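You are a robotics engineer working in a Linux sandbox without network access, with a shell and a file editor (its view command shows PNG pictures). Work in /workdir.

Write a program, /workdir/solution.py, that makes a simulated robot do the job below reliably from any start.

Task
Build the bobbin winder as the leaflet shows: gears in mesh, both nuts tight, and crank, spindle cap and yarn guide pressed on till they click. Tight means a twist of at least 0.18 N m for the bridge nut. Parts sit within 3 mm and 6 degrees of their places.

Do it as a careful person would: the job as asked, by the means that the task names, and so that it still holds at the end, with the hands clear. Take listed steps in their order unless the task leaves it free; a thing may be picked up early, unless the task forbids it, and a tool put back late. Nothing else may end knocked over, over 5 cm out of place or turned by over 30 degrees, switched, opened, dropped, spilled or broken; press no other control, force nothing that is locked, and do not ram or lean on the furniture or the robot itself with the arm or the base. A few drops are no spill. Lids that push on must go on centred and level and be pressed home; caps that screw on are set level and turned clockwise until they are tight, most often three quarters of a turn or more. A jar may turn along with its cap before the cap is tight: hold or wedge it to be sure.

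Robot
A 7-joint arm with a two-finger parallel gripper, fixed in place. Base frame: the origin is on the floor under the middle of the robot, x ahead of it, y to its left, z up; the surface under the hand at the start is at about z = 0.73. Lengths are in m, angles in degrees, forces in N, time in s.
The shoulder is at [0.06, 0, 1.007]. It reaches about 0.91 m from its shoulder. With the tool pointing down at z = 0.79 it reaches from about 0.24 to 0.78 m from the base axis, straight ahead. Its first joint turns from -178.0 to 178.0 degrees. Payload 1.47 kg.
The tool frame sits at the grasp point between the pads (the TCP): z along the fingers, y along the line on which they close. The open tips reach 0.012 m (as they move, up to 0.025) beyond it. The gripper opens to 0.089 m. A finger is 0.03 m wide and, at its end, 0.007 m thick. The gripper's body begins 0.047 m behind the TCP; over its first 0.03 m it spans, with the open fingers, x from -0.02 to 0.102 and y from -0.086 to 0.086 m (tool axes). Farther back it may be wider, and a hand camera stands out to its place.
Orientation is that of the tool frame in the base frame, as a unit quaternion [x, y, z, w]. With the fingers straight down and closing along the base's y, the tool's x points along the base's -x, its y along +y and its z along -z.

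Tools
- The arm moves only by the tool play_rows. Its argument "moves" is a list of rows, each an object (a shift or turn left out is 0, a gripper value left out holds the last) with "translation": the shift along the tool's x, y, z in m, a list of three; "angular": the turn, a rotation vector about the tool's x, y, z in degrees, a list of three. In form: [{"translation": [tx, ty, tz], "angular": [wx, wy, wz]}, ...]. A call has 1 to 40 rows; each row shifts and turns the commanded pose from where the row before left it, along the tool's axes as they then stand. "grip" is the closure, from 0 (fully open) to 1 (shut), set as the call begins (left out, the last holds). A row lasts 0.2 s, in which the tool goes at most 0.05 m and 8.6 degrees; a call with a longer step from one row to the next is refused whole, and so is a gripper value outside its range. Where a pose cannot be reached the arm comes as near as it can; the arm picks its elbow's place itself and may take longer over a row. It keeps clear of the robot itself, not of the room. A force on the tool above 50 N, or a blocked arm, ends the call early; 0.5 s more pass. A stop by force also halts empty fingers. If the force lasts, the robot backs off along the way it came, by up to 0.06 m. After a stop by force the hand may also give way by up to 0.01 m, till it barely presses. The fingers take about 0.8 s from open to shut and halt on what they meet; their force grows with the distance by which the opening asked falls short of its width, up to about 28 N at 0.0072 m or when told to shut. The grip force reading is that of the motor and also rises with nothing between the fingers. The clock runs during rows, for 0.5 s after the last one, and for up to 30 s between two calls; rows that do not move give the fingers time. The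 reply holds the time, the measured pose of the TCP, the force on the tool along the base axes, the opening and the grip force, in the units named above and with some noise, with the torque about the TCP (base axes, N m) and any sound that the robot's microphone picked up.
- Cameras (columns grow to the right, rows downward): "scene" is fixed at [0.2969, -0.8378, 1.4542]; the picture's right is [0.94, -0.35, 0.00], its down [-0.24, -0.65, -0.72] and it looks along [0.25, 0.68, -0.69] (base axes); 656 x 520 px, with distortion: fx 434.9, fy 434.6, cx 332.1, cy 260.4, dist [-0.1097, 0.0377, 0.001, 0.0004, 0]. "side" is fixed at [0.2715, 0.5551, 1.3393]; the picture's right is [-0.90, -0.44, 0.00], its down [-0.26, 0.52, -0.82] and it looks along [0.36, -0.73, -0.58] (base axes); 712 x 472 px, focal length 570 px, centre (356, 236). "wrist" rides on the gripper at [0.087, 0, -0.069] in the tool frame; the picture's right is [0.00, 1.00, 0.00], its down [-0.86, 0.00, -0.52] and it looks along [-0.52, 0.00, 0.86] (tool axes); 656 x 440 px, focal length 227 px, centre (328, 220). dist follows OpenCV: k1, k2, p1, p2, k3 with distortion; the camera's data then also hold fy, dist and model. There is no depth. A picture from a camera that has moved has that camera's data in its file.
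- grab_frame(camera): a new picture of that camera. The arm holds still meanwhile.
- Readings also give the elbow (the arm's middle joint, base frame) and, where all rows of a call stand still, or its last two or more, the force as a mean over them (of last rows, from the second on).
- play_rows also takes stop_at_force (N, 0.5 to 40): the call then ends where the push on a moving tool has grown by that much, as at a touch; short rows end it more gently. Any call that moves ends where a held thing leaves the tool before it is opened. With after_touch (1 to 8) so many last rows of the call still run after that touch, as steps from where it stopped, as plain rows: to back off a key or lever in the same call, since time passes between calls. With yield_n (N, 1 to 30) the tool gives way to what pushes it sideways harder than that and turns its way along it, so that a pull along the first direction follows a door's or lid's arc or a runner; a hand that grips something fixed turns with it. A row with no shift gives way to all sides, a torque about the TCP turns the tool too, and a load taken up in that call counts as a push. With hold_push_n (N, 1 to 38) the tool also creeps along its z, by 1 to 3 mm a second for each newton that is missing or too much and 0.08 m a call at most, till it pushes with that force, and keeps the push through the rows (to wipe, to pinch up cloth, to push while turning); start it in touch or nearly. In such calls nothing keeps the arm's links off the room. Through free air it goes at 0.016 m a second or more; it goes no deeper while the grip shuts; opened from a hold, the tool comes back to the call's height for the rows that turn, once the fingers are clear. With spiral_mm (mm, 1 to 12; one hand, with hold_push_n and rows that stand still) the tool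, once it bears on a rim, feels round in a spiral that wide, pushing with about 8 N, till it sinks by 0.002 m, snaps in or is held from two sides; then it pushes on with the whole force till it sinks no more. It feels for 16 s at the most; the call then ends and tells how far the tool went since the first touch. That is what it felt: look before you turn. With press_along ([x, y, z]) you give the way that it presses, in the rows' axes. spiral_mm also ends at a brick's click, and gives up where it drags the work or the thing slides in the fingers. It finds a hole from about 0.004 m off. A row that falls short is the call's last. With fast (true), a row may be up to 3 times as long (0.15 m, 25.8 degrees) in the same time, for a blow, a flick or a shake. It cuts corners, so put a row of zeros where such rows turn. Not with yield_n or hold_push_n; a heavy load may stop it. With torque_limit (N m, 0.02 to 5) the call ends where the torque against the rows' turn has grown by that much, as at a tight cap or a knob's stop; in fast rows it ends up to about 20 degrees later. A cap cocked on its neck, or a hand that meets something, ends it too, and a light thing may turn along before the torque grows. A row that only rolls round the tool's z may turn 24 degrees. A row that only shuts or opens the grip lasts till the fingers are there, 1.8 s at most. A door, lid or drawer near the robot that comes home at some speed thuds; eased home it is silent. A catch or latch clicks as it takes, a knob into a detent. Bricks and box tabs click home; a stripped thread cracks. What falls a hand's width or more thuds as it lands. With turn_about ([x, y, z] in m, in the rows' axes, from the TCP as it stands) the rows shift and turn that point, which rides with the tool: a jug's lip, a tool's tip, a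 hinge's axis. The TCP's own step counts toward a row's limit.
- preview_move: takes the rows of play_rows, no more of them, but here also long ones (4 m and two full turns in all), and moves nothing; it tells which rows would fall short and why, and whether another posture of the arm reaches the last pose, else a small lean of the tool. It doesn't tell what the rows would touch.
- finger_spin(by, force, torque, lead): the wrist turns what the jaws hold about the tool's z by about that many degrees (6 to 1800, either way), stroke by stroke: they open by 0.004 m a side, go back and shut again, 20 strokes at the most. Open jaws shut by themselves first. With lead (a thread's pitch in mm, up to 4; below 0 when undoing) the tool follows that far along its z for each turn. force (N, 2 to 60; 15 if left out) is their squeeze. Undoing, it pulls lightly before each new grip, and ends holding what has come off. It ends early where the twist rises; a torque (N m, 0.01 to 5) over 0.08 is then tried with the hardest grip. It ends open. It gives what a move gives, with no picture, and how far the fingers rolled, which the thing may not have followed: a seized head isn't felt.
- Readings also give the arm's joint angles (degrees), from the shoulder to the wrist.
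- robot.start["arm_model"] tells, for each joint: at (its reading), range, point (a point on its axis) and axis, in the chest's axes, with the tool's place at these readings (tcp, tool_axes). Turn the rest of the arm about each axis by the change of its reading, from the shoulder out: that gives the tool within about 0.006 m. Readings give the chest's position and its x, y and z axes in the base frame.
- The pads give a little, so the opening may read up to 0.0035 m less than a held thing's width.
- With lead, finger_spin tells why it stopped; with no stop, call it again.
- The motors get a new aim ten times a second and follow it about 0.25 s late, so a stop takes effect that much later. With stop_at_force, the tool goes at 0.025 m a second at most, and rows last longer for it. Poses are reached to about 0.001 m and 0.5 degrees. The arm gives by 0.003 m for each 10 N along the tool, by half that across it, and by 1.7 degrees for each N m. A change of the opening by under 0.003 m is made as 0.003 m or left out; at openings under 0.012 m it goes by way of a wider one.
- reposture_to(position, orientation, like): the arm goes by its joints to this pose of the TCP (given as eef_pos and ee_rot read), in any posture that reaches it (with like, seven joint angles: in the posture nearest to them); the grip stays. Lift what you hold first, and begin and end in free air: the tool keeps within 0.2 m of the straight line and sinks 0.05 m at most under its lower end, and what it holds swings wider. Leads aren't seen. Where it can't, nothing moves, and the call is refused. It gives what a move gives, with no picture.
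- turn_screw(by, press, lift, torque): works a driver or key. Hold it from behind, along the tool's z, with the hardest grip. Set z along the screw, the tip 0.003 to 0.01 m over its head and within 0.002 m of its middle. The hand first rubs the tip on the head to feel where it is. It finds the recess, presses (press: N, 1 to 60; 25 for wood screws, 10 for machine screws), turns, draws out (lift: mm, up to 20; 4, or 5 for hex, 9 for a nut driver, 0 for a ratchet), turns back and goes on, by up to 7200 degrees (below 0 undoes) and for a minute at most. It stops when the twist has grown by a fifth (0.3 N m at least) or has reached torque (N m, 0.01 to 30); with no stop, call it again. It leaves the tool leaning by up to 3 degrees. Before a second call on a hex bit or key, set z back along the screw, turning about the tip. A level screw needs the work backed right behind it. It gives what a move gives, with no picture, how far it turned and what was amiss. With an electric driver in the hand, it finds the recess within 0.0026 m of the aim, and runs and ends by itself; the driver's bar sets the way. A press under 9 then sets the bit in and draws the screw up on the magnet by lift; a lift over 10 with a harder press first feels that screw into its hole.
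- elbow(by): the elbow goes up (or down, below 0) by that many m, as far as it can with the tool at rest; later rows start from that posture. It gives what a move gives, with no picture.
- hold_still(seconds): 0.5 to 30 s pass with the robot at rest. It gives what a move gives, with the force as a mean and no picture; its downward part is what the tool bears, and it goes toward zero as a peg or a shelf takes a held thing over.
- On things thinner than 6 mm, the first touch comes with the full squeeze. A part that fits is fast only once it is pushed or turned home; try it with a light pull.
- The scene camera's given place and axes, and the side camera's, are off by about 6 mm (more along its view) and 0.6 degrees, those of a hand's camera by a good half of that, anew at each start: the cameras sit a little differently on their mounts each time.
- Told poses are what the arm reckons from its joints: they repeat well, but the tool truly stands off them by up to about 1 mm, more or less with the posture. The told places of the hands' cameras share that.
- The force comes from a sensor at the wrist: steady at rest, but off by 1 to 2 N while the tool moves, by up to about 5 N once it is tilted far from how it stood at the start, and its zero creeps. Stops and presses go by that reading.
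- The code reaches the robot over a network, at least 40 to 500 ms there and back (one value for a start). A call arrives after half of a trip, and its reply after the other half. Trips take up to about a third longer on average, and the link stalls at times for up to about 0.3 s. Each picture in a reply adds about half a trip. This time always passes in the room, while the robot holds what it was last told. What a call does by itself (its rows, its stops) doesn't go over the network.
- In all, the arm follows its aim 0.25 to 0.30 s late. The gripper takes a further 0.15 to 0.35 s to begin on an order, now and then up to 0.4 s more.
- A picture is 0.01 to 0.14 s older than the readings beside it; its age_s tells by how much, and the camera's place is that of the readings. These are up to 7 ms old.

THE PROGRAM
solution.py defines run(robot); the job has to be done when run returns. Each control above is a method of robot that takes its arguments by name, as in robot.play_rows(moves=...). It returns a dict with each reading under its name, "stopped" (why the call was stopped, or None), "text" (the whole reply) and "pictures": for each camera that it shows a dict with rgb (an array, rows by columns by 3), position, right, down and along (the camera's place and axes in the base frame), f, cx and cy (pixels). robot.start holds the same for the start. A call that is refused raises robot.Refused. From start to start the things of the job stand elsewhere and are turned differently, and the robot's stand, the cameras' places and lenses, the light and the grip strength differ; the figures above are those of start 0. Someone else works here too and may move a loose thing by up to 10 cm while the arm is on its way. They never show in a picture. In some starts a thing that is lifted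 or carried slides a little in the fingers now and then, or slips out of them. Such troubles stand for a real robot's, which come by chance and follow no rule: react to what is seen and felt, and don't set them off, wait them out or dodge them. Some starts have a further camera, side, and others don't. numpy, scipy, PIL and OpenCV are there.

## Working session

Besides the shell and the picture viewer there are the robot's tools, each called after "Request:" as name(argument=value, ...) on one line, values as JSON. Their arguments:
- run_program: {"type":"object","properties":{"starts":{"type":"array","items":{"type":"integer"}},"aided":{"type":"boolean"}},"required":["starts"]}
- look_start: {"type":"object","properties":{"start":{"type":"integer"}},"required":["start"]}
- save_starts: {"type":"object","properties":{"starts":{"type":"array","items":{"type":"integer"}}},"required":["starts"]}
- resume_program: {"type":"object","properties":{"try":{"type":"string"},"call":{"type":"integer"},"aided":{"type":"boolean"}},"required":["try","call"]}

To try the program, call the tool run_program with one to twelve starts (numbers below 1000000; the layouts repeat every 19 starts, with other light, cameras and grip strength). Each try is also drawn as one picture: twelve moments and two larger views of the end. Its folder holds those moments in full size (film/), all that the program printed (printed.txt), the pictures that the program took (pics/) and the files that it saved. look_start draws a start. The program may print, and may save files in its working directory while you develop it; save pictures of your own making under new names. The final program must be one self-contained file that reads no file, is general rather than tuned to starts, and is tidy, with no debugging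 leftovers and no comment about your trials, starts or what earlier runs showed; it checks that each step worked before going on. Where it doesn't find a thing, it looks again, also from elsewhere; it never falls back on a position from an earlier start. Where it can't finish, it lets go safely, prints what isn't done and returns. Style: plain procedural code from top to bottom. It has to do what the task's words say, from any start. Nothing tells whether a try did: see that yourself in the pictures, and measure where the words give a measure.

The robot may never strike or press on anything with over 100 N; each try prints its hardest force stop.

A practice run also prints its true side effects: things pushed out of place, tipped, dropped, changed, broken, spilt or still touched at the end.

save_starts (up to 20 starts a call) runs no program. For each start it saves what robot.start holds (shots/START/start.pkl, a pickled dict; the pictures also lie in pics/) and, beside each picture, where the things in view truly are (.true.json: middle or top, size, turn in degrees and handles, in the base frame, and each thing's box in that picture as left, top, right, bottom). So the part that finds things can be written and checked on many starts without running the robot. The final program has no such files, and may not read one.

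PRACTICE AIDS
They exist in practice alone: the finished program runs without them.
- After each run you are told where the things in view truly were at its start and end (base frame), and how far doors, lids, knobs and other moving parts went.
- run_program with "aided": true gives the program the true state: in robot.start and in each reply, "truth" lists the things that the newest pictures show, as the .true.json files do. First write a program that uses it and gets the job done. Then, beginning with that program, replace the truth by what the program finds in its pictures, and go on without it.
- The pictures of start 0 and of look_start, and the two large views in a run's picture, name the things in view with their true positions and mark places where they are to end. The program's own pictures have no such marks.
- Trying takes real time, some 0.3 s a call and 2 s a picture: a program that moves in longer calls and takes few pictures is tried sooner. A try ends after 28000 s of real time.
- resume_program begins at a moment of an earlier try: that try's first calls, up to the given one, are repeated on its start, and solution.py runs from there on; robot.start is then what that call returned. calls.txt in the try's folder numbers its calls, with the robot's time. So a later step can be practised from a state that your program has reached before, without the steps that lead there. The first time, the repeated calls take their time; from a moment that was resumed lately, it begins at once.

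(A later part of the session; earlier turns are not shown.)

```bash
cd /workdir && cat src/6_job.py
```

```text
# ------------------------------------------------- keeping track of things

WANTED = ["base", "leaflet"] + [step["name"] for step in STEPS]


def loose_parts():
    return [thing for thing in NOW["things"] if not thing["fitted"] and thing is not NOW["held"]]


def views_from(poses):
    views = []
    for pose in poses:
        try:
            travel(pose, WIDEST)
            views.append(look())
        except Setback as setback:
            print(f"One view is left out: {setback}.")
    return views


def views_of_table(offset):
    """Pictures from two arcs round the shoulder."""
    centre = shift(*NOW["shoulder"][:2], TABLE + 0.25)
    return views_from([centre @ turn("z", bearing + offset) @ hand_pose([radius, 0, 0], 0, 30)
                       for radius, bearings in ((0.38, (48, 16, -16, -48)),
                                                (0.63, (-50, -25, 0, 25, 50)))
                       for bearing in bearings])


def views_of_place(point, height):
    """Pictures of one place from three sides."""
    centre = shift(*point[:2], TABLE + height) @ turn("z", bearing_of(point))
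    poses = [centre @ turn("z", azimuth) @ hand_pose([-back, 0, 0], 0, tilt)
             for azimuth, back, tilt in ((-90, 0.02, 0), (0, 0.03, 0), (0, 0.1, 30), (90, 0.02, 0))]
    return views_from([pose for pose in poses if posture_for(pose) is not None])


def move_winder(pose):
    """Give the base plate a new pose, and take along what is fitted to it."""
    change = pose @ inv(NOW["base"]["pose"])
    for thing in NOW["things"]:
        if thing is NOW["base"] or "step" in thing:
            thing["pose"] = change @ thing["pose"]


def find_base(views):
    """Find the base plate, and learn from its edges how the camera sits on its mount."""
    known, NOW["things"] = NOW["things"], []
    base = search("base", views)
    NOW["things"] = known
    if base is None:
        raise Setback("the base plate isn't in sight")
    if NOW["base"] is None:
        NOW["base"] = dict(base, fitted=True)
        known.append(NOW["base"])
        fit(NOW["base"], views, (5, 5, 0, 0, 0, 3), (9, 7, 5, 4, 3, 2, 1.5, 1.5),
            mount_play=MOUNT_PLAY)
        views += views_of_place(middle_of(base), 0.19)
        fit(NOW["base"], views, (3, 3, 0, 0, 0, 1), (4, 3, 2, 1.5, 1.5, 1.5), mount_play=MOUNT_PLAY)
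    else:
        turned = base["pose"][:3, 1] @ NOW["base"]["pose"][:3, 1] < 0
        move_winder(base["pose"] @ turn("z", 180 * turned))
        follow_base()


def base_as_seen(views):
    """The base plate's pose in these pictures, or None if they don't show it there, and how much
    better than the known pose that suits them."""
    base = NOW["base"]
    known, before = base["pose"], rating(base, views)
    settle(base, views, (3, 3, 0, 0, 0, 1))
    seen, after = base["pose"], rating(base, views)
    base["pose"] = known
    return seen if after > 0.27 else None, after - before


def base_stays(views):
    """Whether pictures that weren't taken for it give no sign that the base plate was pushed."""
    seen, gain = base_as_seen(views)
    return seen is not None and gain < 0.09


def follow_base():
    """Look at the base plate from three sides and mend its pose; tell whether it is in sight."""
    seen, gain = base_as_seen(views_of_place(middle_of(NOW["base"]), 0.24))
    if seen is not None and gain > 0.035:
        move_winder(seen)
    return seen is not None


def is_there(thing, views):
    """Fit a loose thing anew, and tell whether the pictures bear it out."""
    before = thing["pose"]
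    settle(thing, views)
    if rating(thing, views) > 0.38:
        return True
    thing["pose"] = before
    return thing["trusted"]


def check_stance(thing, views):
    """A small part looks much alike however it rests, till it is seen from close by."""
    def mark(pose):
        thing["pose"] = pose
        fit(thing, views, (3, 3, 3 * thing["awkward"], 0, 0, 15), (4, 3, 3, 2, 1.5, 1.5))
        alike = angle_between(thing["pose"][:3, 2], seemed[:3, 2]) < 20
        return rating(thing, views) + 0.02 * alike, alike, thing["pose"]

    seemed, spot = thing["pose"], shift(*middle_of(thing)[:2], bottom_of(thing))
    poses = [seemed] + [spot @ turn("z", yaw) @ rest for rest in thing["rests"]
                        for yaw in range(0, 360, 360 if stands(rest) else 30)]
    _, alike, best = max(map(mark, poses), key=lambda entry: entry[0])
    thing["pose"] = seemed if alike else best
    if not alike:
        raise Setback(f"the {thing['name']} rests otherwise than it seemed")


def check_loose_parts(views, parts):
    """Forget those of the parts that the pictures should show and don't."""
    for thing in parts:
        shown = [view for view in best_views(thing, views) if share_in_sight(thing, view) > 0.7]
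        before = thing["pose"]
        if shown and not is_there(thing, shown):
            lose(thing)
        elif norm(thing["pose"][:3, 3] - before[:3, 3]) < 3 * MM:
            thing["pose"] = before


def missing():
    names = [thing["name"] for thing in NOW["things"]]
    return [name for name in KIT for _ in range(WANTED.count(name) - names.count(name))]


def find_part(name, views):
    """Search for a part: round where it was lost, all over the table, and on other things."""
    if name not in NOW["lost"]:
        usual = KIT[name]["rests"][:2 if name == "crank" else 1]
        return search(name, views, rests=usual) or search(name, views)
    area = NOW["lost"][name][:2] + np.array([[-0.15], [0.15]])
    found = [search(name, views, area)]
    if not found[0] or found[0]["rating"] < 0.6:
        found += [search(name, views), search(name, views, area, askew=True)]
    return max(filter(None, found), key=lambda thing: thing["rating"] - 0.05 * thing["awkward"],
               default=None)


def take_stock():
    """Look the table over, and find whatever isn't known or is no longer where it was."""
    views = views_of_table((0, 9, -9)[NOW["surveys"] % 3])
    NOW["surveys"] += 1
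    if not views:
        raise Setback("the table can't be looked over")
    if NOW["base"] is None:
        map_table(views)
    if NOW["base"] is None or not (base_stays(best_views(NOW["base"], views)) or follow_base()):
        find_base(views)
    check_loose_parts(views, loose_parts())
    for place in NOW["lost"].values():
        views += views_of_place(place, 0.21)
    for name in missing():
        thing = find_part(name, views)
        if thing:
            # A part that turns up where it was missed merely looks odd from some sides.
            thing["trusted"] = norm(middle_of(thing) - NOW["lost"].pop(name, UP)) < 4 * MM
            NOW["things"].append(thing)
        if thing and name == "leaflet":
            thing["fitted"] = True
            close_off(thing)
    map_clutter(views)
    NOW["in doubt"] = False


# ------------------------------------------------------ taking and putting

def gap_between(a, b):
    return cKDTree(placed(a["pose"], a["hull"])).query(placed(b["pose"], b["hull"]))[0].min()


def first_grasp(parts, step):
    for planner, thing in product((grasp_to_fit, grasp_to_move), parts):
        gather_obstacles(thing)
        grasp = planner(thing, step)
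        if grasp:
            return thing, grasp
    return None


def push_clear(thing):
    """Push a part out of a place where it can't be gripped."""
    gather_obstacles(thing)
    way = way_to_push(thing)
    if way is None:
        raise Setback(f"the {thing['name']} can't be reached")
    travel(shift(z=HOVER) @ way[0], 0)
    reach(shift(z=0.04) @ way[0])
    if feel_way(way[0], step=4 * MM) < 3 * MM:
        feel_way(way[1])
        reach(shift(*0.005 * unit((way[0] - way[1])[:3, 3])) @ NOW["hand"])
    raise Setback(f"the {thing['name']} had to be pushed clear")


def choose_part(step):
    """A loose part for a step, or one that is in its way, and the grasp to take it with."""
    if NOW["in doubt"] or not any(thing["name"] == step["name"] for thing in loose_parts()):
        take_stock()
    parts = [thing for thing in loose_parts() if thing["name"] == step["name"]]
    if not parts:
        raise Setback(f"the {step['name']} isn't in sight")
    parts = [thing for thing in parts if thing["awkward"]] or parts
    parts.sort(key=lambda thing: norm(middle_of(thing) - place_of(step)[:3, 3]))
    if choice := first_grasp(parts, step):
        return choice
    # What looks like clutter close by may be a mere shadow, and the fingers go in by feel.
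    for thing in parts:
        gaps = cKDTree(placed(thing["pose"], thing["hull"])).query(NOW["clutter"])[0]
        NOW["clutter"], thing["awkward"] = NOW["clutter"][gaps > 0.035], True
    if choice := first_grasp(parts, step):
        return choice
    for thing, other in product(parts, loose_parts()):
        if other["name"] != thing["name"] and gap_between(thing, other) < 0.03:
            gather_obstacles(other)
            for grasp in ways_to_move(other, other["rests"][0]):
                return other, grasp
    try:
        push_clear(parts[0])
    finally:
        lose(parts[0])


def lift_clear(least, force):
    """Lift the held part straight up, at least so far, and till it is off any pin; tell whether
    it came free with less than this force."""
    thing = NOW["held"]
    gather_obstacles()
    outline = cKDTree(placed(thing["pose"], thing["hull"])[:, :2])
    near = outline.query(NOW["obstacles"][:, :2], distance_upper_bound=0.01)[0] < 0.01
    rise = max(least, np.max(NOW["obstacles"][near, 2], initial=TABLE) + 0.015 - bottom_of(thing))
    return (rise <= 0 or feel_way(shift(z=rise) @ NOW["hand"], force, 5 * MM) < 0.012
            or not NOW["stopped"])


def let_go():
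    """Open the fingers a little and draw them back."""
    thing, hand = NOW["held"], NOW["hand"]
    NOW["held"] = None
    set_opening(thing["width"] + RELEASE_ROOM)
    move(hand @ shift(z=-0.06), 0.012)
    return thing


def take(thing, grasp):
    """Close in on a part, looking twice on the way, grip it and lift it."""
    if not stands(thing["pose"]):
        thing["pose"] = grasp["twin"]
    hand = grasp["twin"] @ grasp["tool"]
    travel(hand @ shift(z=-HOVER), grasp["opening"])
    views = []
    for _ in range(2):
        views.append(look())
        near = [other for other in loose_parts() if other is not thing
                and norm(middle_of(other) - middle_of(thing)) < 0.15 + other["size"]]
        if not is_there(thing, views[-1:]):
            lose(thing)
        check_loose_parts(views[-1:], near)
        if NOW["in doubt"]:
            raise Setback("something is no longer where it was")
        planned, hand = hand, turned_like(thing, grasp["twin"]) @ grasp["tool"]
        if norm((hand - planned)[:3, 3]) > 6 * MM:
            raise Setback(f"the {thing['name']} stands a little elsewhere")
        reach(hand @ shift(z=-0.035))
    if thing["strayed"] and is_small(thing):
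        check_stance(thing, views)
    if feel_way(hand, step=4 * MM) > 3 * MM:
        NOW["failed grasps"].append(hand)
        lose(thing)
        raise Setback(f"the fingers met something beside the {thing['name']}")
    set_opening(0)
    if abs(NOW["opening"] - grasp["width"]) > 3.5 * MM:
        NOW["failed grasps"].append(hand)
        NOW["in vain"].append((thing["name"], middle_of(thing)))
        lose(thing)
        raise Setback(f"the fingers didn't get hold of the {thing['name']}")
    centred = shift(y=-(inv(NOW["hand"]) @ hand)[1, 3])
    thing.update({"in hand": centred @ inv(NOW["hand"]) @ thing["pose"], "width": grasp["width"],
                  "on table": grasp.get("down", grasp["twin"]) @ grasp["tool"]})
    NOW["held"] = thing
    if not lift_clear(0.03, 6):
        NOW["failed grasps"].append(hand)
        move(hand, 2.5 * MM)
        lose(let_go())
        raise Setback(f"the {thing['name']} doesn't come free")


def resting(thing, pose):
    """The pose nearest to this one in which a thing rests on the table."""
    ups = [rest[2, :3] for rest in thing["rests"]]
    if thing["period"] < 360:
        ups = [placed(turn("z", heading(pose[2]) - heading(up)), up) for up in ups]
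    up = pose[:3, :3] @ max(ups, key=lambda up: up @ pose[2, :3])
    pose = turned_about(placed(pose, thing["middle"]), spin(np.cross(up, UP))) @ pose
    return shift(z=TABLE - placed(pose, thing["hull"])[:, 2].min()) @ pose


def set_down(hand):
    """Set the part down on the table, with the hand at about this pose."""
    thing = NOW["held"]
    pose = resting(thing, hand @ thing["in hand"])
    hand = pose @ inv(thing["in hand"])
    travel(shift(z=0.025) @ hand)
    if feel_way(shift(z=-7 * MM) @ hand, 3, 2 * MM) > 18 * MM:
        under = placed(thing["pose"], thing["hull"]) - 0.01 * UP
        NOW["clutter"] = np.vstack([NOW["clutter"], under])
        raise Setback(f"something lies where the {thing['name']} was to be set down")
    let_go()["pose"] = pose
    if thing["awkward"]:
        lose(thing)


def put_aside():
    """Set the held part down on a free spot, or else where it was taken."""
    thing = NOW["held"]
    if not lift_clear(0, 15):
        raise Setback(f"the {thing['name']} doesn't come free")
    stance = resting(thing, thing["on table"] @ thing["in hand"])
    downs = [way_down(shift(*(spot - placed(stance, thing["middle"])) * [1, 1, 0]) @ stance,
                      inv(thing["in hand"]), thing["width"], 0.03, range(0, 360, 15))
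             for spot in free_spots(thing)]
    set_down(next((down["hand"] for down in downs if down), thing["on table"]))
    lose(thing)


def get_clear():
    """After a setback: put down what is held, and take the hand away from the work."""
    for tries_left in range(4, 0, -1):
        try:
            play([STILL] * 4)
            if NOW["held"] and tries_left > 1:
                put_aside()
            elif NOW["held"]:
                feel_way(shift(z=TABLE - bottom_of(NOW["held"])) @ NOW["hand"], 3)
                lose(let_go())
            else:
                if NOW["grip"] == 1:
                    set_opening(NOW["opening"] + RELEASE_ROOM)
                reach(NOW["hand"] @ shift(z=-0.05))
            return
        except Exception as setback:
            print(f"While getting clear: {setback}.")


# ---------------------------------------------------------------- building

ATTEMPTS = 12
TIGHT = 0.21  # N m, with a margin over the 0.18 that the bridge nuts need
DABS = [placed(turn("z", 360 * k / count), np.array([radius * MM, 0, 0]))
        for radius, count in ((0, 1), (1.7, 6), (3.2, 9)) for k in range(count)]


def rolling(angle, rate):
    """Rows that turn the hand about its own axis, clockwise as seen from behind it."""
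    count = int(abs(angle) / rate) + 1
    return [dict(STILL, angular=[0, 0, float(angle / count)])] * count


def roll(angle, rate=20, nudge=np.zeros(3)):
    """Shift the hand by a nudge in the base's axes, and then roll it."""
    first = dict(STILL, translation=(nudge @ NOW["hand"][:3, :3]).tolist())
    play([first] + rolling(angle, rate) + [STILL])


def thread_on(step):
    """Bring the held part over its pin and lower it by feel till it rests."""
    thing = NOW["held"]
    gather_obstacles()
    # The grasp came out a little otherwise than planned, which may use up some of the margin.
    NOW["slack"] += 1.5 * MM
    way = way_in(step, inv(thing["in hand"]), thing["width"])
    if way is None:
        raise Setback(f"there is no room to bring the {thing['name']} in")
    over, hand = step["entry"] - step["rest"], way["hand"]
    travel(shift(z=over + 0.02) @ hand)
    view = look()
    if share_in_sight(NOW["base"], view) > 0.3 and rating(NOW["base"], [view]) < 0.2:
        raise Setback("the base plate is no longer where it was")
    reach(shift(z=over + 5 * MM) @ hand)
    guide, below = thing["name"] == "yarn guide", shift(z=-8 * MM)
    for attempt in range(len(DABS) if guide else 8):
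        # A part may have slid in the fingers, so it may touch a little early or late.
        if feel_way(below @ hand) > 11 * MM and guide:
            feel_way(below @ hand, 10)
        height = NOW["hand"][2, 3] - hand[2, 3]
        if height < -7 * MM and not (NOW["stopped"] or step["falls"]):
            break
        if height < min(6.5 * MM, 0.6 * over):
            return
        if guide:
            # Rubbing would tip it in the fingers, so it dabs round the socket's hole instead.
            move(shift(z=max(over - height, 0) + 4 * MM) @ NOW["hand"], 5 * MM)
            hand = shift(*DABS[attempt]) @ way["hand"]
            reach(shift(z=NOW["hand"][2, 3] - hand[2, 3]) @ hand)
        elif "gear" in thing["name"] and height < over - 8 * MM:
            # Turn till the teeth find their gaps, and ease back so that their flanks come free.
            side, angle = (-1) ** attempt, min(thing["period"], 24)
            rows = rolling(side * angle, 1.5) + rolling(-side * 2.4, 0.5) + [STILL] * 2
            play(rows, hold_push_n=4)
            hand = hand @ turn("z", side * (angle - 2.4))
        else:
            play([STILL] * 5, hold_push_n=8, spiral_mm=5, press_along=(-hand[2, :3]).tolist())
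            hand = shift(*(NOW["hand"] - hand)[:2, 3]) @ hand
            reach(shift(z=NOW["hand"][2, 3] - hand[2, 3] + 1.5 * MM) @ hand, 1)
    raise Setback(f"the {thing['name']} doesn't go home")


def is_seated(thing, views):
    seat = thing["pose"]
    settle(thing, views, (1.5, 1.5, 1.5, 0, 0, 2), 2 * MM)
    seen = rating(thing, views) > 0.3 and norm((thing["pose"] - seat)[:3, 3]) < 9 * MM
    thing["pose"] = turned_like(dict(thing, pose=seat), thing["pose"])
    return seen


def check_seat(thing):
    """Look whether a part that has been let go is at its place; if in doubt, from all sides."""
    if thing["trusted"]:
        thing["trusted"] = False
        return
    view = look()
    seated = is_seated(thing, [view])
    if seated and base_stays([view]):
        return
    NOW["in doubt"] = not follow_base()
    if seated or is_seated(thing, best_views(thing, views_of_place(middle_of(thing), 0.24))):
        thing["trusted"] = True
        raise Setback(f"the {thing['name']} needed a second look")
    lose(thing)
    raise Setback(f"the {thing['name']} isn't at its place")


def hand_over(thing, height, width, yaws):
    """Bring the hand over a fitted part and look at it; tell the pose at which the fingertips,
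    this far apart, stand at this height on the part."""
    gather_obstacles(thing)
    way = way_down(thing["pose"] @ shift(z=height + fingertip(width)), POINTING_DOWN, width,
                   0.05, yaws)
    if way is None:
        raise Setback(f"there is no room for the hand at the {thing['name']}")
    before = thing["pose"]
    travel(shift(z=0.05) @ way["hand"], width + RELEASE_ROOM if width else 0)
    check_seat(thing)
    return shift(*(thing["pose"] - before)[:3, 3]) @ way["hand"]


def free_roll(hand, opening, step):
    """How far the hand can roll one way before it nears something or the end of its wrist."""
    angle = 0
    while (abs(NOW["joints"][6] + angle + step) < 120
           and hand_clearance(hand @ turn("z", angle + step), opening) > 3 * MM):
        angle += step
    return angle


def nut_stroke(hand, angle):
    """Grip the nut, turn it, open and roll back; tell the twist at the end of the turn."""
    width, free = GRIPS["nut"][0]["width"], NOW["hand"][:3, 3]
    set_opening(0)
    if abs(NOW["opening"] - width) > 3.5 * MM:
        raise Setback("the fingers didn't get hold of the nut")
    gripping, sink = NOW["hand"][:3, 3], (0.4 + angle / 360) * MM
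    roll(angle, 12, -sink * UP)
    # The nut draws the hand toward its stud: the next stroke begins nearer to there.
    drawn = (gripping + NOW["hand"][:3, 3]) / 2 - free
    twist = NOW["twist"]
    set_opening(width + RELEASE_ROOM)
    twist = NOW["twist"] - twist
    roll(-angle, 20, 0.6 * np.r_[drawn[:2], hand[2, 3] - free[2]] + sink * UP)
    return twist


def tighten(nut):
    """Run a nut down its thread, stroke by stroke, till the wrist feels that it is tight."""
    width = GRIPS["nut"][0]["width"]
    across = heading((inv(NOW["base"]["pose"]) @ nut["pose"])[:, 0])
    hand = hand_over(nut, 3.5 * MM - nut["step"]["loose"], width, np.arange(0, 360, 30) - across)
    reach(shift(z=0.02) @ hand)
    if feel_way(hand, step=4 * MM) > 3 * MM:
        raise Setback("the fingers met something beside the nut")
    gather_obstacles(nut)
    ahead, back = [free_roll(hand, width + PICK_ROOM, step) for step in (3, -3)]
    stroke, stiff = max(ahead - back, 20), 0
    roll(back)
    for _ in range(int(4000 / stroke)):
        stiff += nut_stroke(hand, min(stroke, 60) if stiff else stroke) > 0.06
        if stiff < 2:
            continue
        start = NOW["hand"]
        note(NOW["robot"].finger_spin(by=min(stroke, 60), force=28, torque=TIGHT, lead=1))
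        NOW["grip"], tight = None, "torque asked" in (NOW["stopped"] or "")
        play([STILL] * 2)
        if tight:
            move(shift(z=0.06) @ NOW["hand"], 0.012)
            return
        move(start, 0.004)
        stiff = 1
    raise Setback("the nut isn't tight")


def press_home(thing):
    """Press on a part with shut fingers, harder and harder, till it clicks."""
    hand = hand_over(thing, thing["step"]["press at"], 0, range(0, 360, 15))
    reach(shift(z=0.015) @ hand)
    feel_way(shift(z=-5 * MM) @ hand, 3)
    # Under a push the arm gives outward; leaning the push inward makes up for that.
    inward = unit((NOW["shoulder"] - hand[:3, 3]) * [1, 1, 0])
    along = unit((0.2 * inward - UP) @ hand[:3, :3]).tolist()
    for force in (12, 20, 27, 33, 38, 38):
        if not NOW["clicked"]:
            play([STILL] * 6, hold_push_n=force, press_along=along)
    reach(shift(z=0.05) @ hand, 3)
    if not NOW["clicked"]:
        raise Setback(f"the {thing['name']} hasn't clicked")


def put_in_place(step):
    """Fetch the part of a step, by way of the table if need be, and put it on its pin."""
    for _ in range(5):
        thing, grasp = choose_part(step)
        take(thing, grasp)
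        if "down" not in grasp:
            break
        set_down(thing["on table"])
    else:
        raise Setback(f"the {thing['name']} can't be taken the right way")
    NOW["clicked"] = False
    thread_on(step)
    let_go()
    seat = turned_like(dict(thing, pose=shift(z=step["loose"]) @ place_of(step)), thing["pose"])
    thing.update(pose=seat, fitted=True, trusted=False, step=step)
    check_seat(thing)
    return thing


def do_step(step):
    for _ in range(ATTEMPTS):
        try:
            if NOW["in doubt"]:
                take_stock()
            thing = next((thing for thing in NOW["things"] if thing.get("step") is step), None)
            thing = thing or put_in_place(step)
            if step["name"] == "nut":
                tighten(thing)
            elif step["press at"]:
                press_home(thing)
            thing["pose"] = shift(z=-step["loose"]) @ thing["pose"]
            return True
        except Exception as setback:
            print(f"Beginning again: {setback}.")
            get_clear()
    return False


def run(robot):
    NOW.update({"robot": robot, "things": [], "held": None, "base": None, "lost": {}, "surveys": 0,
                "in vain": [], "failed grasps": [], "in doubt": True, "clicked": False,
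                "grip": None, "clutter": np.zeros((0, 3))})
    learn_arm(robot.start)
    note(robot.start)
    learn_mount(robot.start["pictures"]["wrist"])
    left = list(STEPS)
    while left and do_step(left[0]):
        left.pop(0)
    get_clear()
    if left:
        print("Not done: " + ", ".join(step["name"] for step in left) + ".")
    else:
        print("The bobbin winder is built.")
```

```bash
cd /workdir && cat src/1_shapes.py src/2_vision.py
```

```text
"""Build the bobbin winder with the arm, by wrist camera and by touch.

Poses are 4 x 4 matrices. Lengths are in metres, save for the drawings of
the parts, which are in millimetres. Angles are in degrees.
"""
from itertools import islice, product

import cv2
import numpy as np
from numpy.linalg import inv, norm
from scipy import ndimage
from scipy.spatial import cKDTree
from scipy.spatial.transform import Rotation

MM = 0.001
TABLE = 0.73
UP = np.array([0.0, 0.0, 1.0])

# The robot, its last readings and what it has seen so far.
NOW = {}


# ---------------------------------------------------------------- geometry

def shift(x=0.0, y=0.0, z=0.0):
    pose = np.eye(4)
    pose[:3, 3] = x, y, z
    return pose


def spin(vector):
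    """The turn by a rotation vector given in radians."""
    pose = np.eye(4)
    pose[:3, :3] = cv2.Rodrigues(np.array(vector, float))[0]
    return pose


def turn(axis, angle):
    return spin(np.eye(3)["xyz".index(axis)] * np.radians(angle))


def placed(pose, points):
    return points @ pose[:3, :3].T + pose[:3, 3]


def turned_about(point, rotation):
    return shift(*point) @ rotation @ shift(*-np.asarray(point))


def rotation_vector(pose):
    return Rotation.from_matrix(pose[:3, :3]).as_rotvec()


def heading(vector):
    return np.degrees(np.arctan2(vector[1], vector[0]))


def angle_between(a, b):
    return np.degrees(np.arccos(np.clip(a @ b / norm(a) / norm(b), -1, 1)))


def wrapped(angle, period=360):
    return (angle + period / 2) % period - period / 2


def unit(vectors):
    return vectors / np.maximum(norm(vectors, axis=-1, keepdims=True), 1e-12)


def lattice(*axes):
    return np.stack(np.meshgrid(*axes, indexing="ij"), -1).reshape(-1, len(axes))


def spaced(low, high, step):
    """Middles of equal pieces, about step long, between low and high."""
    count = max(1, round(abs(high - low) / step))
    return low + (np.arange(count) + 0.5) * (high - low) / count


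# ------------------------------------------------------ drawings of the kit

def lathe(colour, *profile, at=(0, 0)):
    """A round body along z, from the (z, radius) pairs of its profile."""
    return [dict(form="cone", colour=colour, at=np.array(at) * MM,
                 z=np.array([z0, z1]) * MM, r=np.array([r0, r1]) * MM)
            for (z0, r0), (z1, r1) in zip(profile, profile[1:]) if z1 > z0]


def slab(colour, x, y, z):
    low, high = np.array([x, y, z]).T * MM
    return [dict(form="box", colour=colour, low=low, high=high)]


def bore(z, radius, at=(0, 0)):
    return [dict(form="bore", at=np.array(at) * MM, z=z * MM, r=radius * MM)]


def wheel(colour, z0, z1, count, root, tip):
    tooth = np.array([[root, -2.1, z1], [tip, -1, z1], [tip, 1, z1], [root, 2.1, z1]]) * MM
    teeth = [dict(form="tooth", corners=placed(turn("z", 360 * k / count), tooth))
             for k in range(count)]
    return lathe(colour, (z0, root), (z1, root)) + teeth


def washer(colour, height, radius, hole):
    return lathe(colour, (0, radius), (height, radius)) + bore(0, hole) + bore(height, hole)


def circle(at, z, radius, step):
    """Points round a level circle, and the outward direction at each."""
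    angles = spaced(0, 2 * np.pi, step / max(radius, step))
    out = np.c_[np.cos(angles), np.sin(angles), 0 * angles]
    return np.r_[at, z] + radius * out, out


def line(a, b, step):
    """Points along a line, and its direction at each."""
    share = spaced(0, 1, step / norm(b - a))[:, None]
    return a + share * (b - a), np.tile(unit(b - a), (len(share), 1))


def sharp_edges(piece, step):
    if piece["form"] == "tooth":
        return [line(a, b, 2.5 * MM) for a, b in zip(piece["corners"], piece["corners"][1:])]
    if piece["form"] == "box":
        corners = lattice(*zip(piece["low"], piece["high"]))
        return [line(a, b, step) for a in corners for b in corners
                if (a < b).sum() == 1 and (a == b).sum() == 2]
    rims = [circle(piece["at"], z, r, min(step, r / 2))
            for z, r in zip(np.atleast_1d(piece["z"]), np.atleast_1d(piece["r"]))]
    return [(points, np.cross(UP, out)) for points, out in rims]


def skin_of(piece, step):
    """Patches of points on a solid piece, each with its normals."""
    if piece["form"] == "box":
        patches = []
        for axis, (side, sign) in [(k, s) for k in range(3) for s in (("low", -1), ("high", 1))]:
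            spans = [spaced(a, b, step) for a, b in zip(piece["low"], piece["high"])]
            spans[axis] = [piece[side][axis]]
            points = lattice(*spans)
            patches.append((points, np.tile(sign * np.eye(3)[axis], (len(points), 1))))
        return patches
    patches = [circle(piece["at"], z, np.interp(z, piece["z"], piece["r"]), step)
               for z in spaced(*piece["z"], step)]
    for z, radius, sign in zip(piece["z"], piece["r"], (-1, 1)):
        for r in spaced(0, radius, step):
            points = circle(piece["at"], z, r, step)[0]
            patches.append((points, np.tile(sign * UP, (len(points), 1))))
    return patches


def blocked(solids, points, eye, slack=0.2 * MM):
    """Which points the solids hide from the eye."""
    length = norm(eye - points, axis=1)
    ray = (eye - points) / length[:, None]
    ray[np.abs(ray) < 1e-9] = 1e-9
    hidden = np.zeros(len(points), bool)
    for solid in solids:
        if solid["form"] == "box":
            a, b = (solid["low"] + slack - points) / ray, (solid["high"] - slack - points) / ray
            hidden |= (np.minimum(a, b).max(1).clip(0)
                       < np.minimum(np.maximum(a, b).min(1), length))
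            continue
        a, b = [(z - points[:, 2]) / ray[:, 2] for z in solid["z"]]
        first, last = np.minimum(a, b).clip(slack), np.minimum(np.maximum(a, b), length)
        taper = (solid["r"][1] - solid["r"][0]) / (solid["z"][1] - solid["z"][0])
        off = points[:, :2] - solid["at"]
        radius = solid["r"][0] - slack + taper * (points[:, 2] - solid["z"][0])
        square = (ray[:, :2] ** 2).sum(1) - (taper * ray[:, 2]) ** 2
        linear = (off * ray[:, :2]).sum(1) - radius * taper * ray[:, 2]
        nearest = np.clip(-linear / np.where(np.abs(square) < 1e-9, 1e-9, square), first, last)
        inside = np.min([square * t * t + 2 * linear * t for t in (first, last, nearest)], 0)
        hidden |= (first < last) & (inside + (off ** 2).sum(1) < radius ** 2)
    return hidden


def inside_of(solids, points):
    return blocked(solids, points, points + 0.3 * MM * UP, 1e-5)


def laid_down(kind, stance):
    """The pose in which a part, turned to a stance, has its middle over the origin and its
    lowest point level with that."""
    centre = placed(stance, kind["middle"])
    return shift(-centre[0], -centre[1], -placed(stance, kind["hull"])[:, 2].min()) @ stance


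def drawing(pieces, rests=(np.eye(4),), period=0, step=2.5 * MM):
    """Edges, skin and resting poses of a part. After a turn by period about
    its z it looks the same; period 0 stands for a round part."""
    solids = [piece for piece in pieces if piece["form"] in ("cone", "box")]
    for solid in solids:
        solid["outline"] = np.vstack([points for points, _ in sharp_edges(solid, 3 * step)])
    edges = [edge for piece in pieces for edge in sharp_edges(piece, step * 0.6)]
    patches = [(points, normals, np.full(len(points), solid["colour"]))
               for solid in solids for points, normals in skin_of(solid, step)]
    skin, normals, colours = [np.concatenate(column) for column in zip(*patches)]
    bare = ~blocked(solids, skin + 0.3 * MM * normals, skin + 0.6 * MM * normals, 1e-5)
    for hole in [piece for piece in pieces if piece["form"] == "bore"]:
        bare &= norm(skin - np.r_[hole["at"], hole["z"]], axis=1) > hole["r"] + MM
    rim, tangents = [np.concatenate(column) for column in zip(*edges)]
    hull = np.vstack([rim, skin[bare]])
    low, high = hull.min(0), hull.max(0)
    middle = np.r_[(low + high)[:2] / 2 if period == 360 else (0, 0), (low + high)[2] / 2]
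    kind = dict(solids=solids, rim=rim, tangents=tangents, skin=skin[bare], normals=normals[bare],
                colours=colours[bare], hull=hull, middle=middle, period=period, spacing=step,
                size=norm(hull - middle, axis=1).max())
    return dict(kind, rests=[laid_down(kind, rest) for rest in rests])


# Places on the base plate, whose y runs from the tension post to the far stud.
FAR_STUD, LARGE_PIN, DOUBLE_PIN, SPINDLE_PIN, NEAR_STUD = [
    (0, y) for y in (135, 72, 12, -40.5, -82)]
SOCKET, POST = (28, -130), (-28, -130)

UPRIGHT, UPSIDE_DOWN, ON_SIDE = np.eye(4), turn("y", 180), turn("y", 90)

# The holes of the bridge and of the cap count threefold, since they alone tell their ends apart.
KIT = {
    "base": drawing(
        slab("green", (-52, 52), (-155, 155), (0, 10))
        + [piece for at in (LARGE_PIN, DOUBLE_PIN, SPINDLE_PIN)
           for piece in lathe("steel", (10, 2.5), (40, 2.5), at=at)]
        + [piece for at in (FAR_STUD, NEAR_STUD)
           for piece in lathe("steel", (10, 2.5), (55, 2.5), (55, 3), (71.5, 3), at=at)]
        + lathe("green", (10, 11), (25.5, 11), at=SOCKET) + bore(25.5, 4, SOCKET)
        + lathe("green", (10, 10.5), (40, 10.5), at=POST)
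        + lathe("steel", (40, 3), (71.5, 3), at=POST),
        period=360, step=5 * MM),
    "leaflet": drawing(
        slab("paper", (-0.5, 0.5), (-210, 210), (0, 297)),
        [turn("y", 28.4)], period=360, step=8 * MM),
    "bridge": drawing(
        slab("beech", (-18, 18), (-122, 122), (0, 10))
        + [piece for z in (0, 10)
           for y, r in ((108.5, 3.5), (45.5, 9.9), (-67, 9.9), (-108.5, 3.5))
           for piece in 3 * bore(z, r, (0, y))],
        period=360, step=4 * MM),
    "large gear": drawing(
        wheel("red", 13, 22.4, 36, 41.8, 46.8) + lathe("red", (0, 8.5), (13, 8.5))
        + lathe("red", (22.4, 8.5), (66, 8.5)) + lathe("steel", (66, 5), (74.5, 5), (77, 3.8)),
        [UPRIGHT, turn("y", 127)], period=10, step=3 * MM),
    "double gear": drawing(
        wheel("white", 0, 10, 30, 34.4, 39.5) + wheel("white", 10, 24, 12, 12, 16.5)
        + lathe("white", (24, 9), (37, 9)) + bore(0, 3) + bore(37, 3),
        [UPRIGHT, turn("y", 138)], period=60, step=3 * MM),
    "spindle gear": drawing(
        wheel("brass", 0, 10, 12, 12, 16.5) + lathe("brass", (10, 8.6), (52, 8.6))
        + lathe("steel", (52, 3.9), (131, 3.9), (131, 2.5), (141, 2.5)),
        [UPRIGHT, turn("y", 96)], period=30),
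    "crank": drawing(
        lathe("black", (0, 12), (16, 12)) + bore(0, 5.2)
        + slab("black", (10, 51), (-6.4, 6.4), (0, 7))
        + lathe("brown", (7, 6.4), (17.4, 9.3), (34.2, 9.3), (40, 5.5), at=(44.3, 0)),
        [turn("y", 4.3) @ turn("x", 90), turn("y", 4.3) @ turn("x", -90), UPRIGHT], period=360),
    "yarn guide": drawing(
        lathe("steel", (0, 2.5), (12, 2.5))
        + lathe("white", (12, 8), (44, 8), (51, 4.3), (62, 9), (66, 4.6)),
        [turn("y", 89)]),
    "bobbin": drawing(
        lathe("birch", (0, 20), (4, 20), (4, 7.5), (62, 7.5), (62, 20), (66, 20))
        + bore(0, 4.2) + bore(66, 4.2), [UPRIGHT, ON_SIDE]),
    "spacer": drawing(washer("black", 38, 9, 3), [UPRIGHT, ON_SIDE]),
    "drive collar": drawing(washer("orange", 12, 15, 4), [UPRIGHT, ON_SIDE]),
    "tension disc": drawing(washer("steel", 9, 16, 3.3)),
    "nut": drawing(
        lathe("steel", (0, 7), (4, 7), (4, 13), (12, 13)) + bore(0, 3) + bore(12, 3),
        [UPRIGHT, ON_SIDE, UPSIDE_DOWN]),
    "tension weight": drawing(
        lathe("brown", (0, 12), (16, 12), (18, 10)) + bore(0, 3.2) + bore(18, 3.2),
        [UPRIGHT, ON_SIDE, UPSIDE_DOWN]),
    "spindle cap": drawing(
        lathe("blue", (0, 11), (14, 11), (18, 7)) + 3 * bore(0, 2.7),
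        [UPRIGHT, ON_SIDE, UPSIDE_DOWN]),
}
EITHER_WAY_UP = ("bridge", "spacer", "bobbin", "tension disc")


def thing_at(name, pose):
    return dict(KIT[name], name=name, pose=pose, fitted=False, trusted=False, awkward=False,
                strayed=name in NOW["lost"])


def middle_of(thing):
    return placed(thing["pose"], thing["middle"])


def flipped(thing):
    return thing["pose"] @ turned_about(thing["middle"], UPSIDE_DOWN)


def bottom_of(thing):
    return placed(thing["pose"], thing["hull"])[:, 2].min()


# ---------------------------------------------------------------- the hand

WIDEST = 0.0889


def fingertip(opening):
    """How far the fingertips stand beyond the TCP."""
    return np.sqrt(0.055 ** 2 - (0.035465 - (WIDEST - opening) / 2) ** 2) - 0.030039


def hand_boxes(opening):
    """The hand as boxes in the tool frame: rows of x0, x1, y0, y1, z0, z1."""
    tip, half = fingertip(opening), opening / 2
    boxes = []
    for x, y0, y1, z0, z1 in ((0.015, half, half + 0.007, tip - 0.042, tip),
                              (0.011, half, half + 0.0125, tip - 0.042, tip - 0.006),
                              (0.014, half, half + 0.022, tip - 0.055, tip - 0.04),
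                              (0.013, half, max(half + 0.042, 0.05), -0.078, tip - 0.052)):
        boxes += [(-x, x, y0, y1, z0, z1), (-x, x, -y1, -y0, z0, z1)]
    return np.array(boxes + [(-0.027, 0.027, -0.05, 0.05, -0.10, -0.047),
                             (-0.038, 0.038, -0.05, 0.05, -0.29, -0.10),
                             (-0.056, -0.03, -0.018, 0.018, -0.13, -0.092),
                             (0.073, 0.11, -0.016, 0.016, -0.11, -0.072),
                             (0.03, 0.08, -0.01, 0.01, -0.135, -0.09)])


def corners_of(boxes):
    return boxes[:, lattice([0, 1], [2, 3], [4, 5])]


# ---------------------------------------------------------------- pictures

def prepared(picture, hand, opening):
    """A wrist picture with the hand's pose, its gradients and its log colours."""
    smooth = cv2.GaussianBlur(picture["rgb"].astype(np.float32), (0, 0), 0.6)
    red, green, blue = np.log(smooth + 8).transpose(2, 0, 1)
    return dict(hand=hand, opening=opening, f=picture["f"],
                centre=np.array([picture["cx"], picture["cy"]]) - 0.5,
                across=cv2.Scharr(smooth, -1, 1, 0) / 32, down=cv2.Scharr(smooth, -1, 0, 1) / 32,
                tones=np.dstack([(red + green + blue) / 3, red - green + 0.42 * (blue - green),
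                                 blue - green]))


def learn_mount(picture):
    """Where the camera is said to sit on the hand."""
    camera = np.eye(4)
    camera[:3] = np.array([picture[key] for key in ("right", "down", "along", "position")]).T
    NOW["mount"] = inv(NOW["hand"]) @ camera


def camera_of(view):
    return view["hand"] @ NOW["mount"]


def pixels_of(view, points):
    local = placed(inv(camera_of(view)), points)
    return local[..., :2] / np.maximum(local[..., 2:], 1e-3) * view["f"] + view["centre"]


def sampled(image, pixels):
    """The image read at these pixels; 0 outside it."""
    flat = pixels.reshape(-1, 2).clip(-9, 9999).astype(np.float32)
    grid = np.vstack([flat, np.zeros((512 - len(flat) % 512, 2), np.float32)])
    values = cv2.remap(image, grid.reshape(-1, 512, 2), None, cv2.INTER_LINEAR)
    return values.reshape(len(grid), -1)[:len(flat)].reshape(pixels.shape[:-1] + image.shape[2:])


def blot_out(image, view, points):
    outline = pixels_of(view, points).clip(-9999, 9999).round().astype(np.int32)
    cv2.fillConvexPoly(image, cv2.convexHull(outline), 0)


def free_of_hand(view):
    """1 where the picture shows something else than the hand."""
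    if view.get("masked with") is not NOW["mount"]:
        free = np.zeros(view["tones"].shape[:2], np.float32)
        free[3:-3, 3:-3] = 1
        boxes = hand_boxes(view["opening"])[:9] + MM * np.array([-1, 1] * 3)
        for corners in corners_of(boxes):
            blot_out(free, view, placed(view["hand"], corners))
        view["free"], view["masked with"] = free, NOW["mount"]
    return view["free"]


def unexplained(view, margin):
    """1 where the picture shows neither the hand nor a known thing."""
    free = np.ones(view["tones"].shape[:2], np.float32)
    for thing in NOW["things"]:
        for solid in thing["solids"]:
            blot_out(free, view, placed(thing["pose"], solid["outline"]))
    return cv2.erode(free, np.ones((2 * margin + 1,) * 2)) * free_of_hand(view)


def in_sight(thing, view, points):
    """Which points of a thing the camera sees, past the hand and all known things."""
    eye = camera_of(view)[:3, 3]
    world = placed(thing["pose"], points)
    seen = sampled(free_of_hand(view), pixels_of(view, world)) > 0.9
    way = middle_of(thing) - eye
    for other in [thing] + [other for other in NOW["things"] if other is not thing]:
        off = middle_of(other) - eye
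        near = norm(off - way * np.clip(off @ way / (way @ way), 0, 1))
        if near < other["size"] + thing["size"] and seen.any():
            back = inv(other["pose"])
            seen[seen] = ~blocked(other["solids"], placed(back, world[seen]), placed(back, eye))
    return seen


def edges_in(thing, view):
    """The visible edge points of a thing, their pixels and their normals in the picture."""
    eye = placed(inv(thing["pose"]), camera_of(view)[:3, 3])
    edges = [(thing["rim"], thing["tangents"])]
    for cone in [solid for solid in thing["solids"] if solid["form"] == "cone"]:
        off, z, r = eye[:2] - cone["at"], cone["z"], cone["r"]
        cosine = (r[0] + (r[1] - r[0]) * (eye[2] - z[0]) / (z[1] - z[0])) / max(norm(off), MM)
        for side in (-1, 1) if abs(cosine) < 0.95 else ():
            angle = np.arctan2(off[1], off[0]) + side * np.arccos(cosine)
            ends = np.c_[cone["at"] + r[:, None] * [np.cos(angle), np.sin(angle)], z]
            edges.append(line(*ends, min(thing["spacing"] * 0.6, 2 * MM)))
    points, tangents = [np.concatenate(column) for column in zip(*edges)]
    seen = in_sight(thing, view, points)
    points, ahead = [placed(thing["pose"], p[seen]) for p in (points, points + 1e-4 * tangents)]
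    pixels = pixels_of(view, points)
    along = unit(pixels_of(view, ahead) - pixels)
    return points, pixels, np.c_[-along[:, 1], along[:, 0]]


def nearest_edges(view, pixels, normals, reach):
    """How far along each normal the picture has an edge, and how clear it is (0 to 1)."""
    offsets = np.arange(-reach - 1, reach + 1.01, 0.5)
    spots = pixels[:, None] + offsets[:, None] * normals[:, None]
    across, down = sampled(view["across"], spots), sampled(view["down"], spots)
    nx, ny = normals.T[:, :, None, None]
    slope = norm(across * nx + down * ny, axis=2)
    askew = norm(across * ny - down * nx, axis=2)
    inner = slope[:, 2:-2]
    peak = (inner >= slope[:, 1:-3]) & (inner >= slope[:, 3:-1])
    best = np.argmax(inner * peak * np.exp(-0.5 * (offsets[2:-2] / reach) ** 2), 1)
    rows = np.arange(len(pixels))
    before, top, after = [slope[rows, best + k] for k in (0, 2, 4)]
    fine = np.clip(0.5 * (before - after) / np.minimum(before - 2 * top + after, -1e-3), -0.5, 0.5)
    clear = peak[rows, best] * top ** 2 / (top ** 2 + 64 + 2 * askew[rows, best + 2] ** 2)
    return offsets[best + 2] + fine, clear


def edge_strength(view, pixels, normals):
    """How plain an edge the picture has at these pixels, across these normals (0 to 1)."""
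    slope = norm(sampled(view["across"], pixels) * normals[:, :1]
                 + sampled(view["down"], pixels) * normals[:, 1:], axis=-1)
    return slope / (slope + 15)


def fit(thing, views, play, reaches=(4, 3, 2, 1.5), axes=np.eye(3), mount_play=np.zeros(6)):
    """Move a thing till its edges lie on those in the pictures. play tells how far it may
    be off along the axes (mm) and about them (degrees); mount_play, the same for the camera."""
    spread = np.r_[play, mount_play] * np.tile(np.repeat([MM, np.radians(1)], 3), 2)
    moved = np.zeros(12)
    for reach in reaches:
        pivot, rows, misses, weights = middle_of(thing), [], [], []
        for view in views:
            points, pixels, normals = edges_in(thing, view)
            if len(points) < 12:
                continue
            miss, clear = nearest_edges(view, pixels, normals, reach)
            camera = camera_of(view)
            local = placed(inv(camera), points)
            inward = -(normals * local[:, :2]).sum(1) / local[:, 2]
            pull = np.c_[normals, inward] * view["f"] / local[:, 2:]
            push = pull @ camera[:3, :3].T
            rows.append(np.c_[push @ axes, np.cross(points - pivot, push) @ axes,
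                              -pull, -np.cross(local, pull)] * spread)
            misses.append(miss)
            weights.append(clear * min(1, 80 / len(points)) / 0.5 ** 2)
        if not rows:
            return
        rows, misses, weights = [np.concatenate(column) for column in (rows, misses, weights)]
        step = np.zeros(12)
        for scale in (1, 0.5, 0.33, 0.33):
            trust = weights / (1 + ((misses - rows @ step) / (scale * reach)) ** 2)
            step = np.linalg.solve((rows.T * trust) @ rows + np.eye(12),
                                   (rows.T * trust) @ misses - moved)
        moved += step
        step = step * spread
        thing["pose"] = (shift(*axes @ step[:3]) @ turned_about(pivot, spin(axes @ step[3:6]))
                         @ thing["pose"])
        if np.any(mount_play):
            NOW["mount"] = NOW["mount"] @ shift(*step[6:9]) @ spin(step[9:])
```

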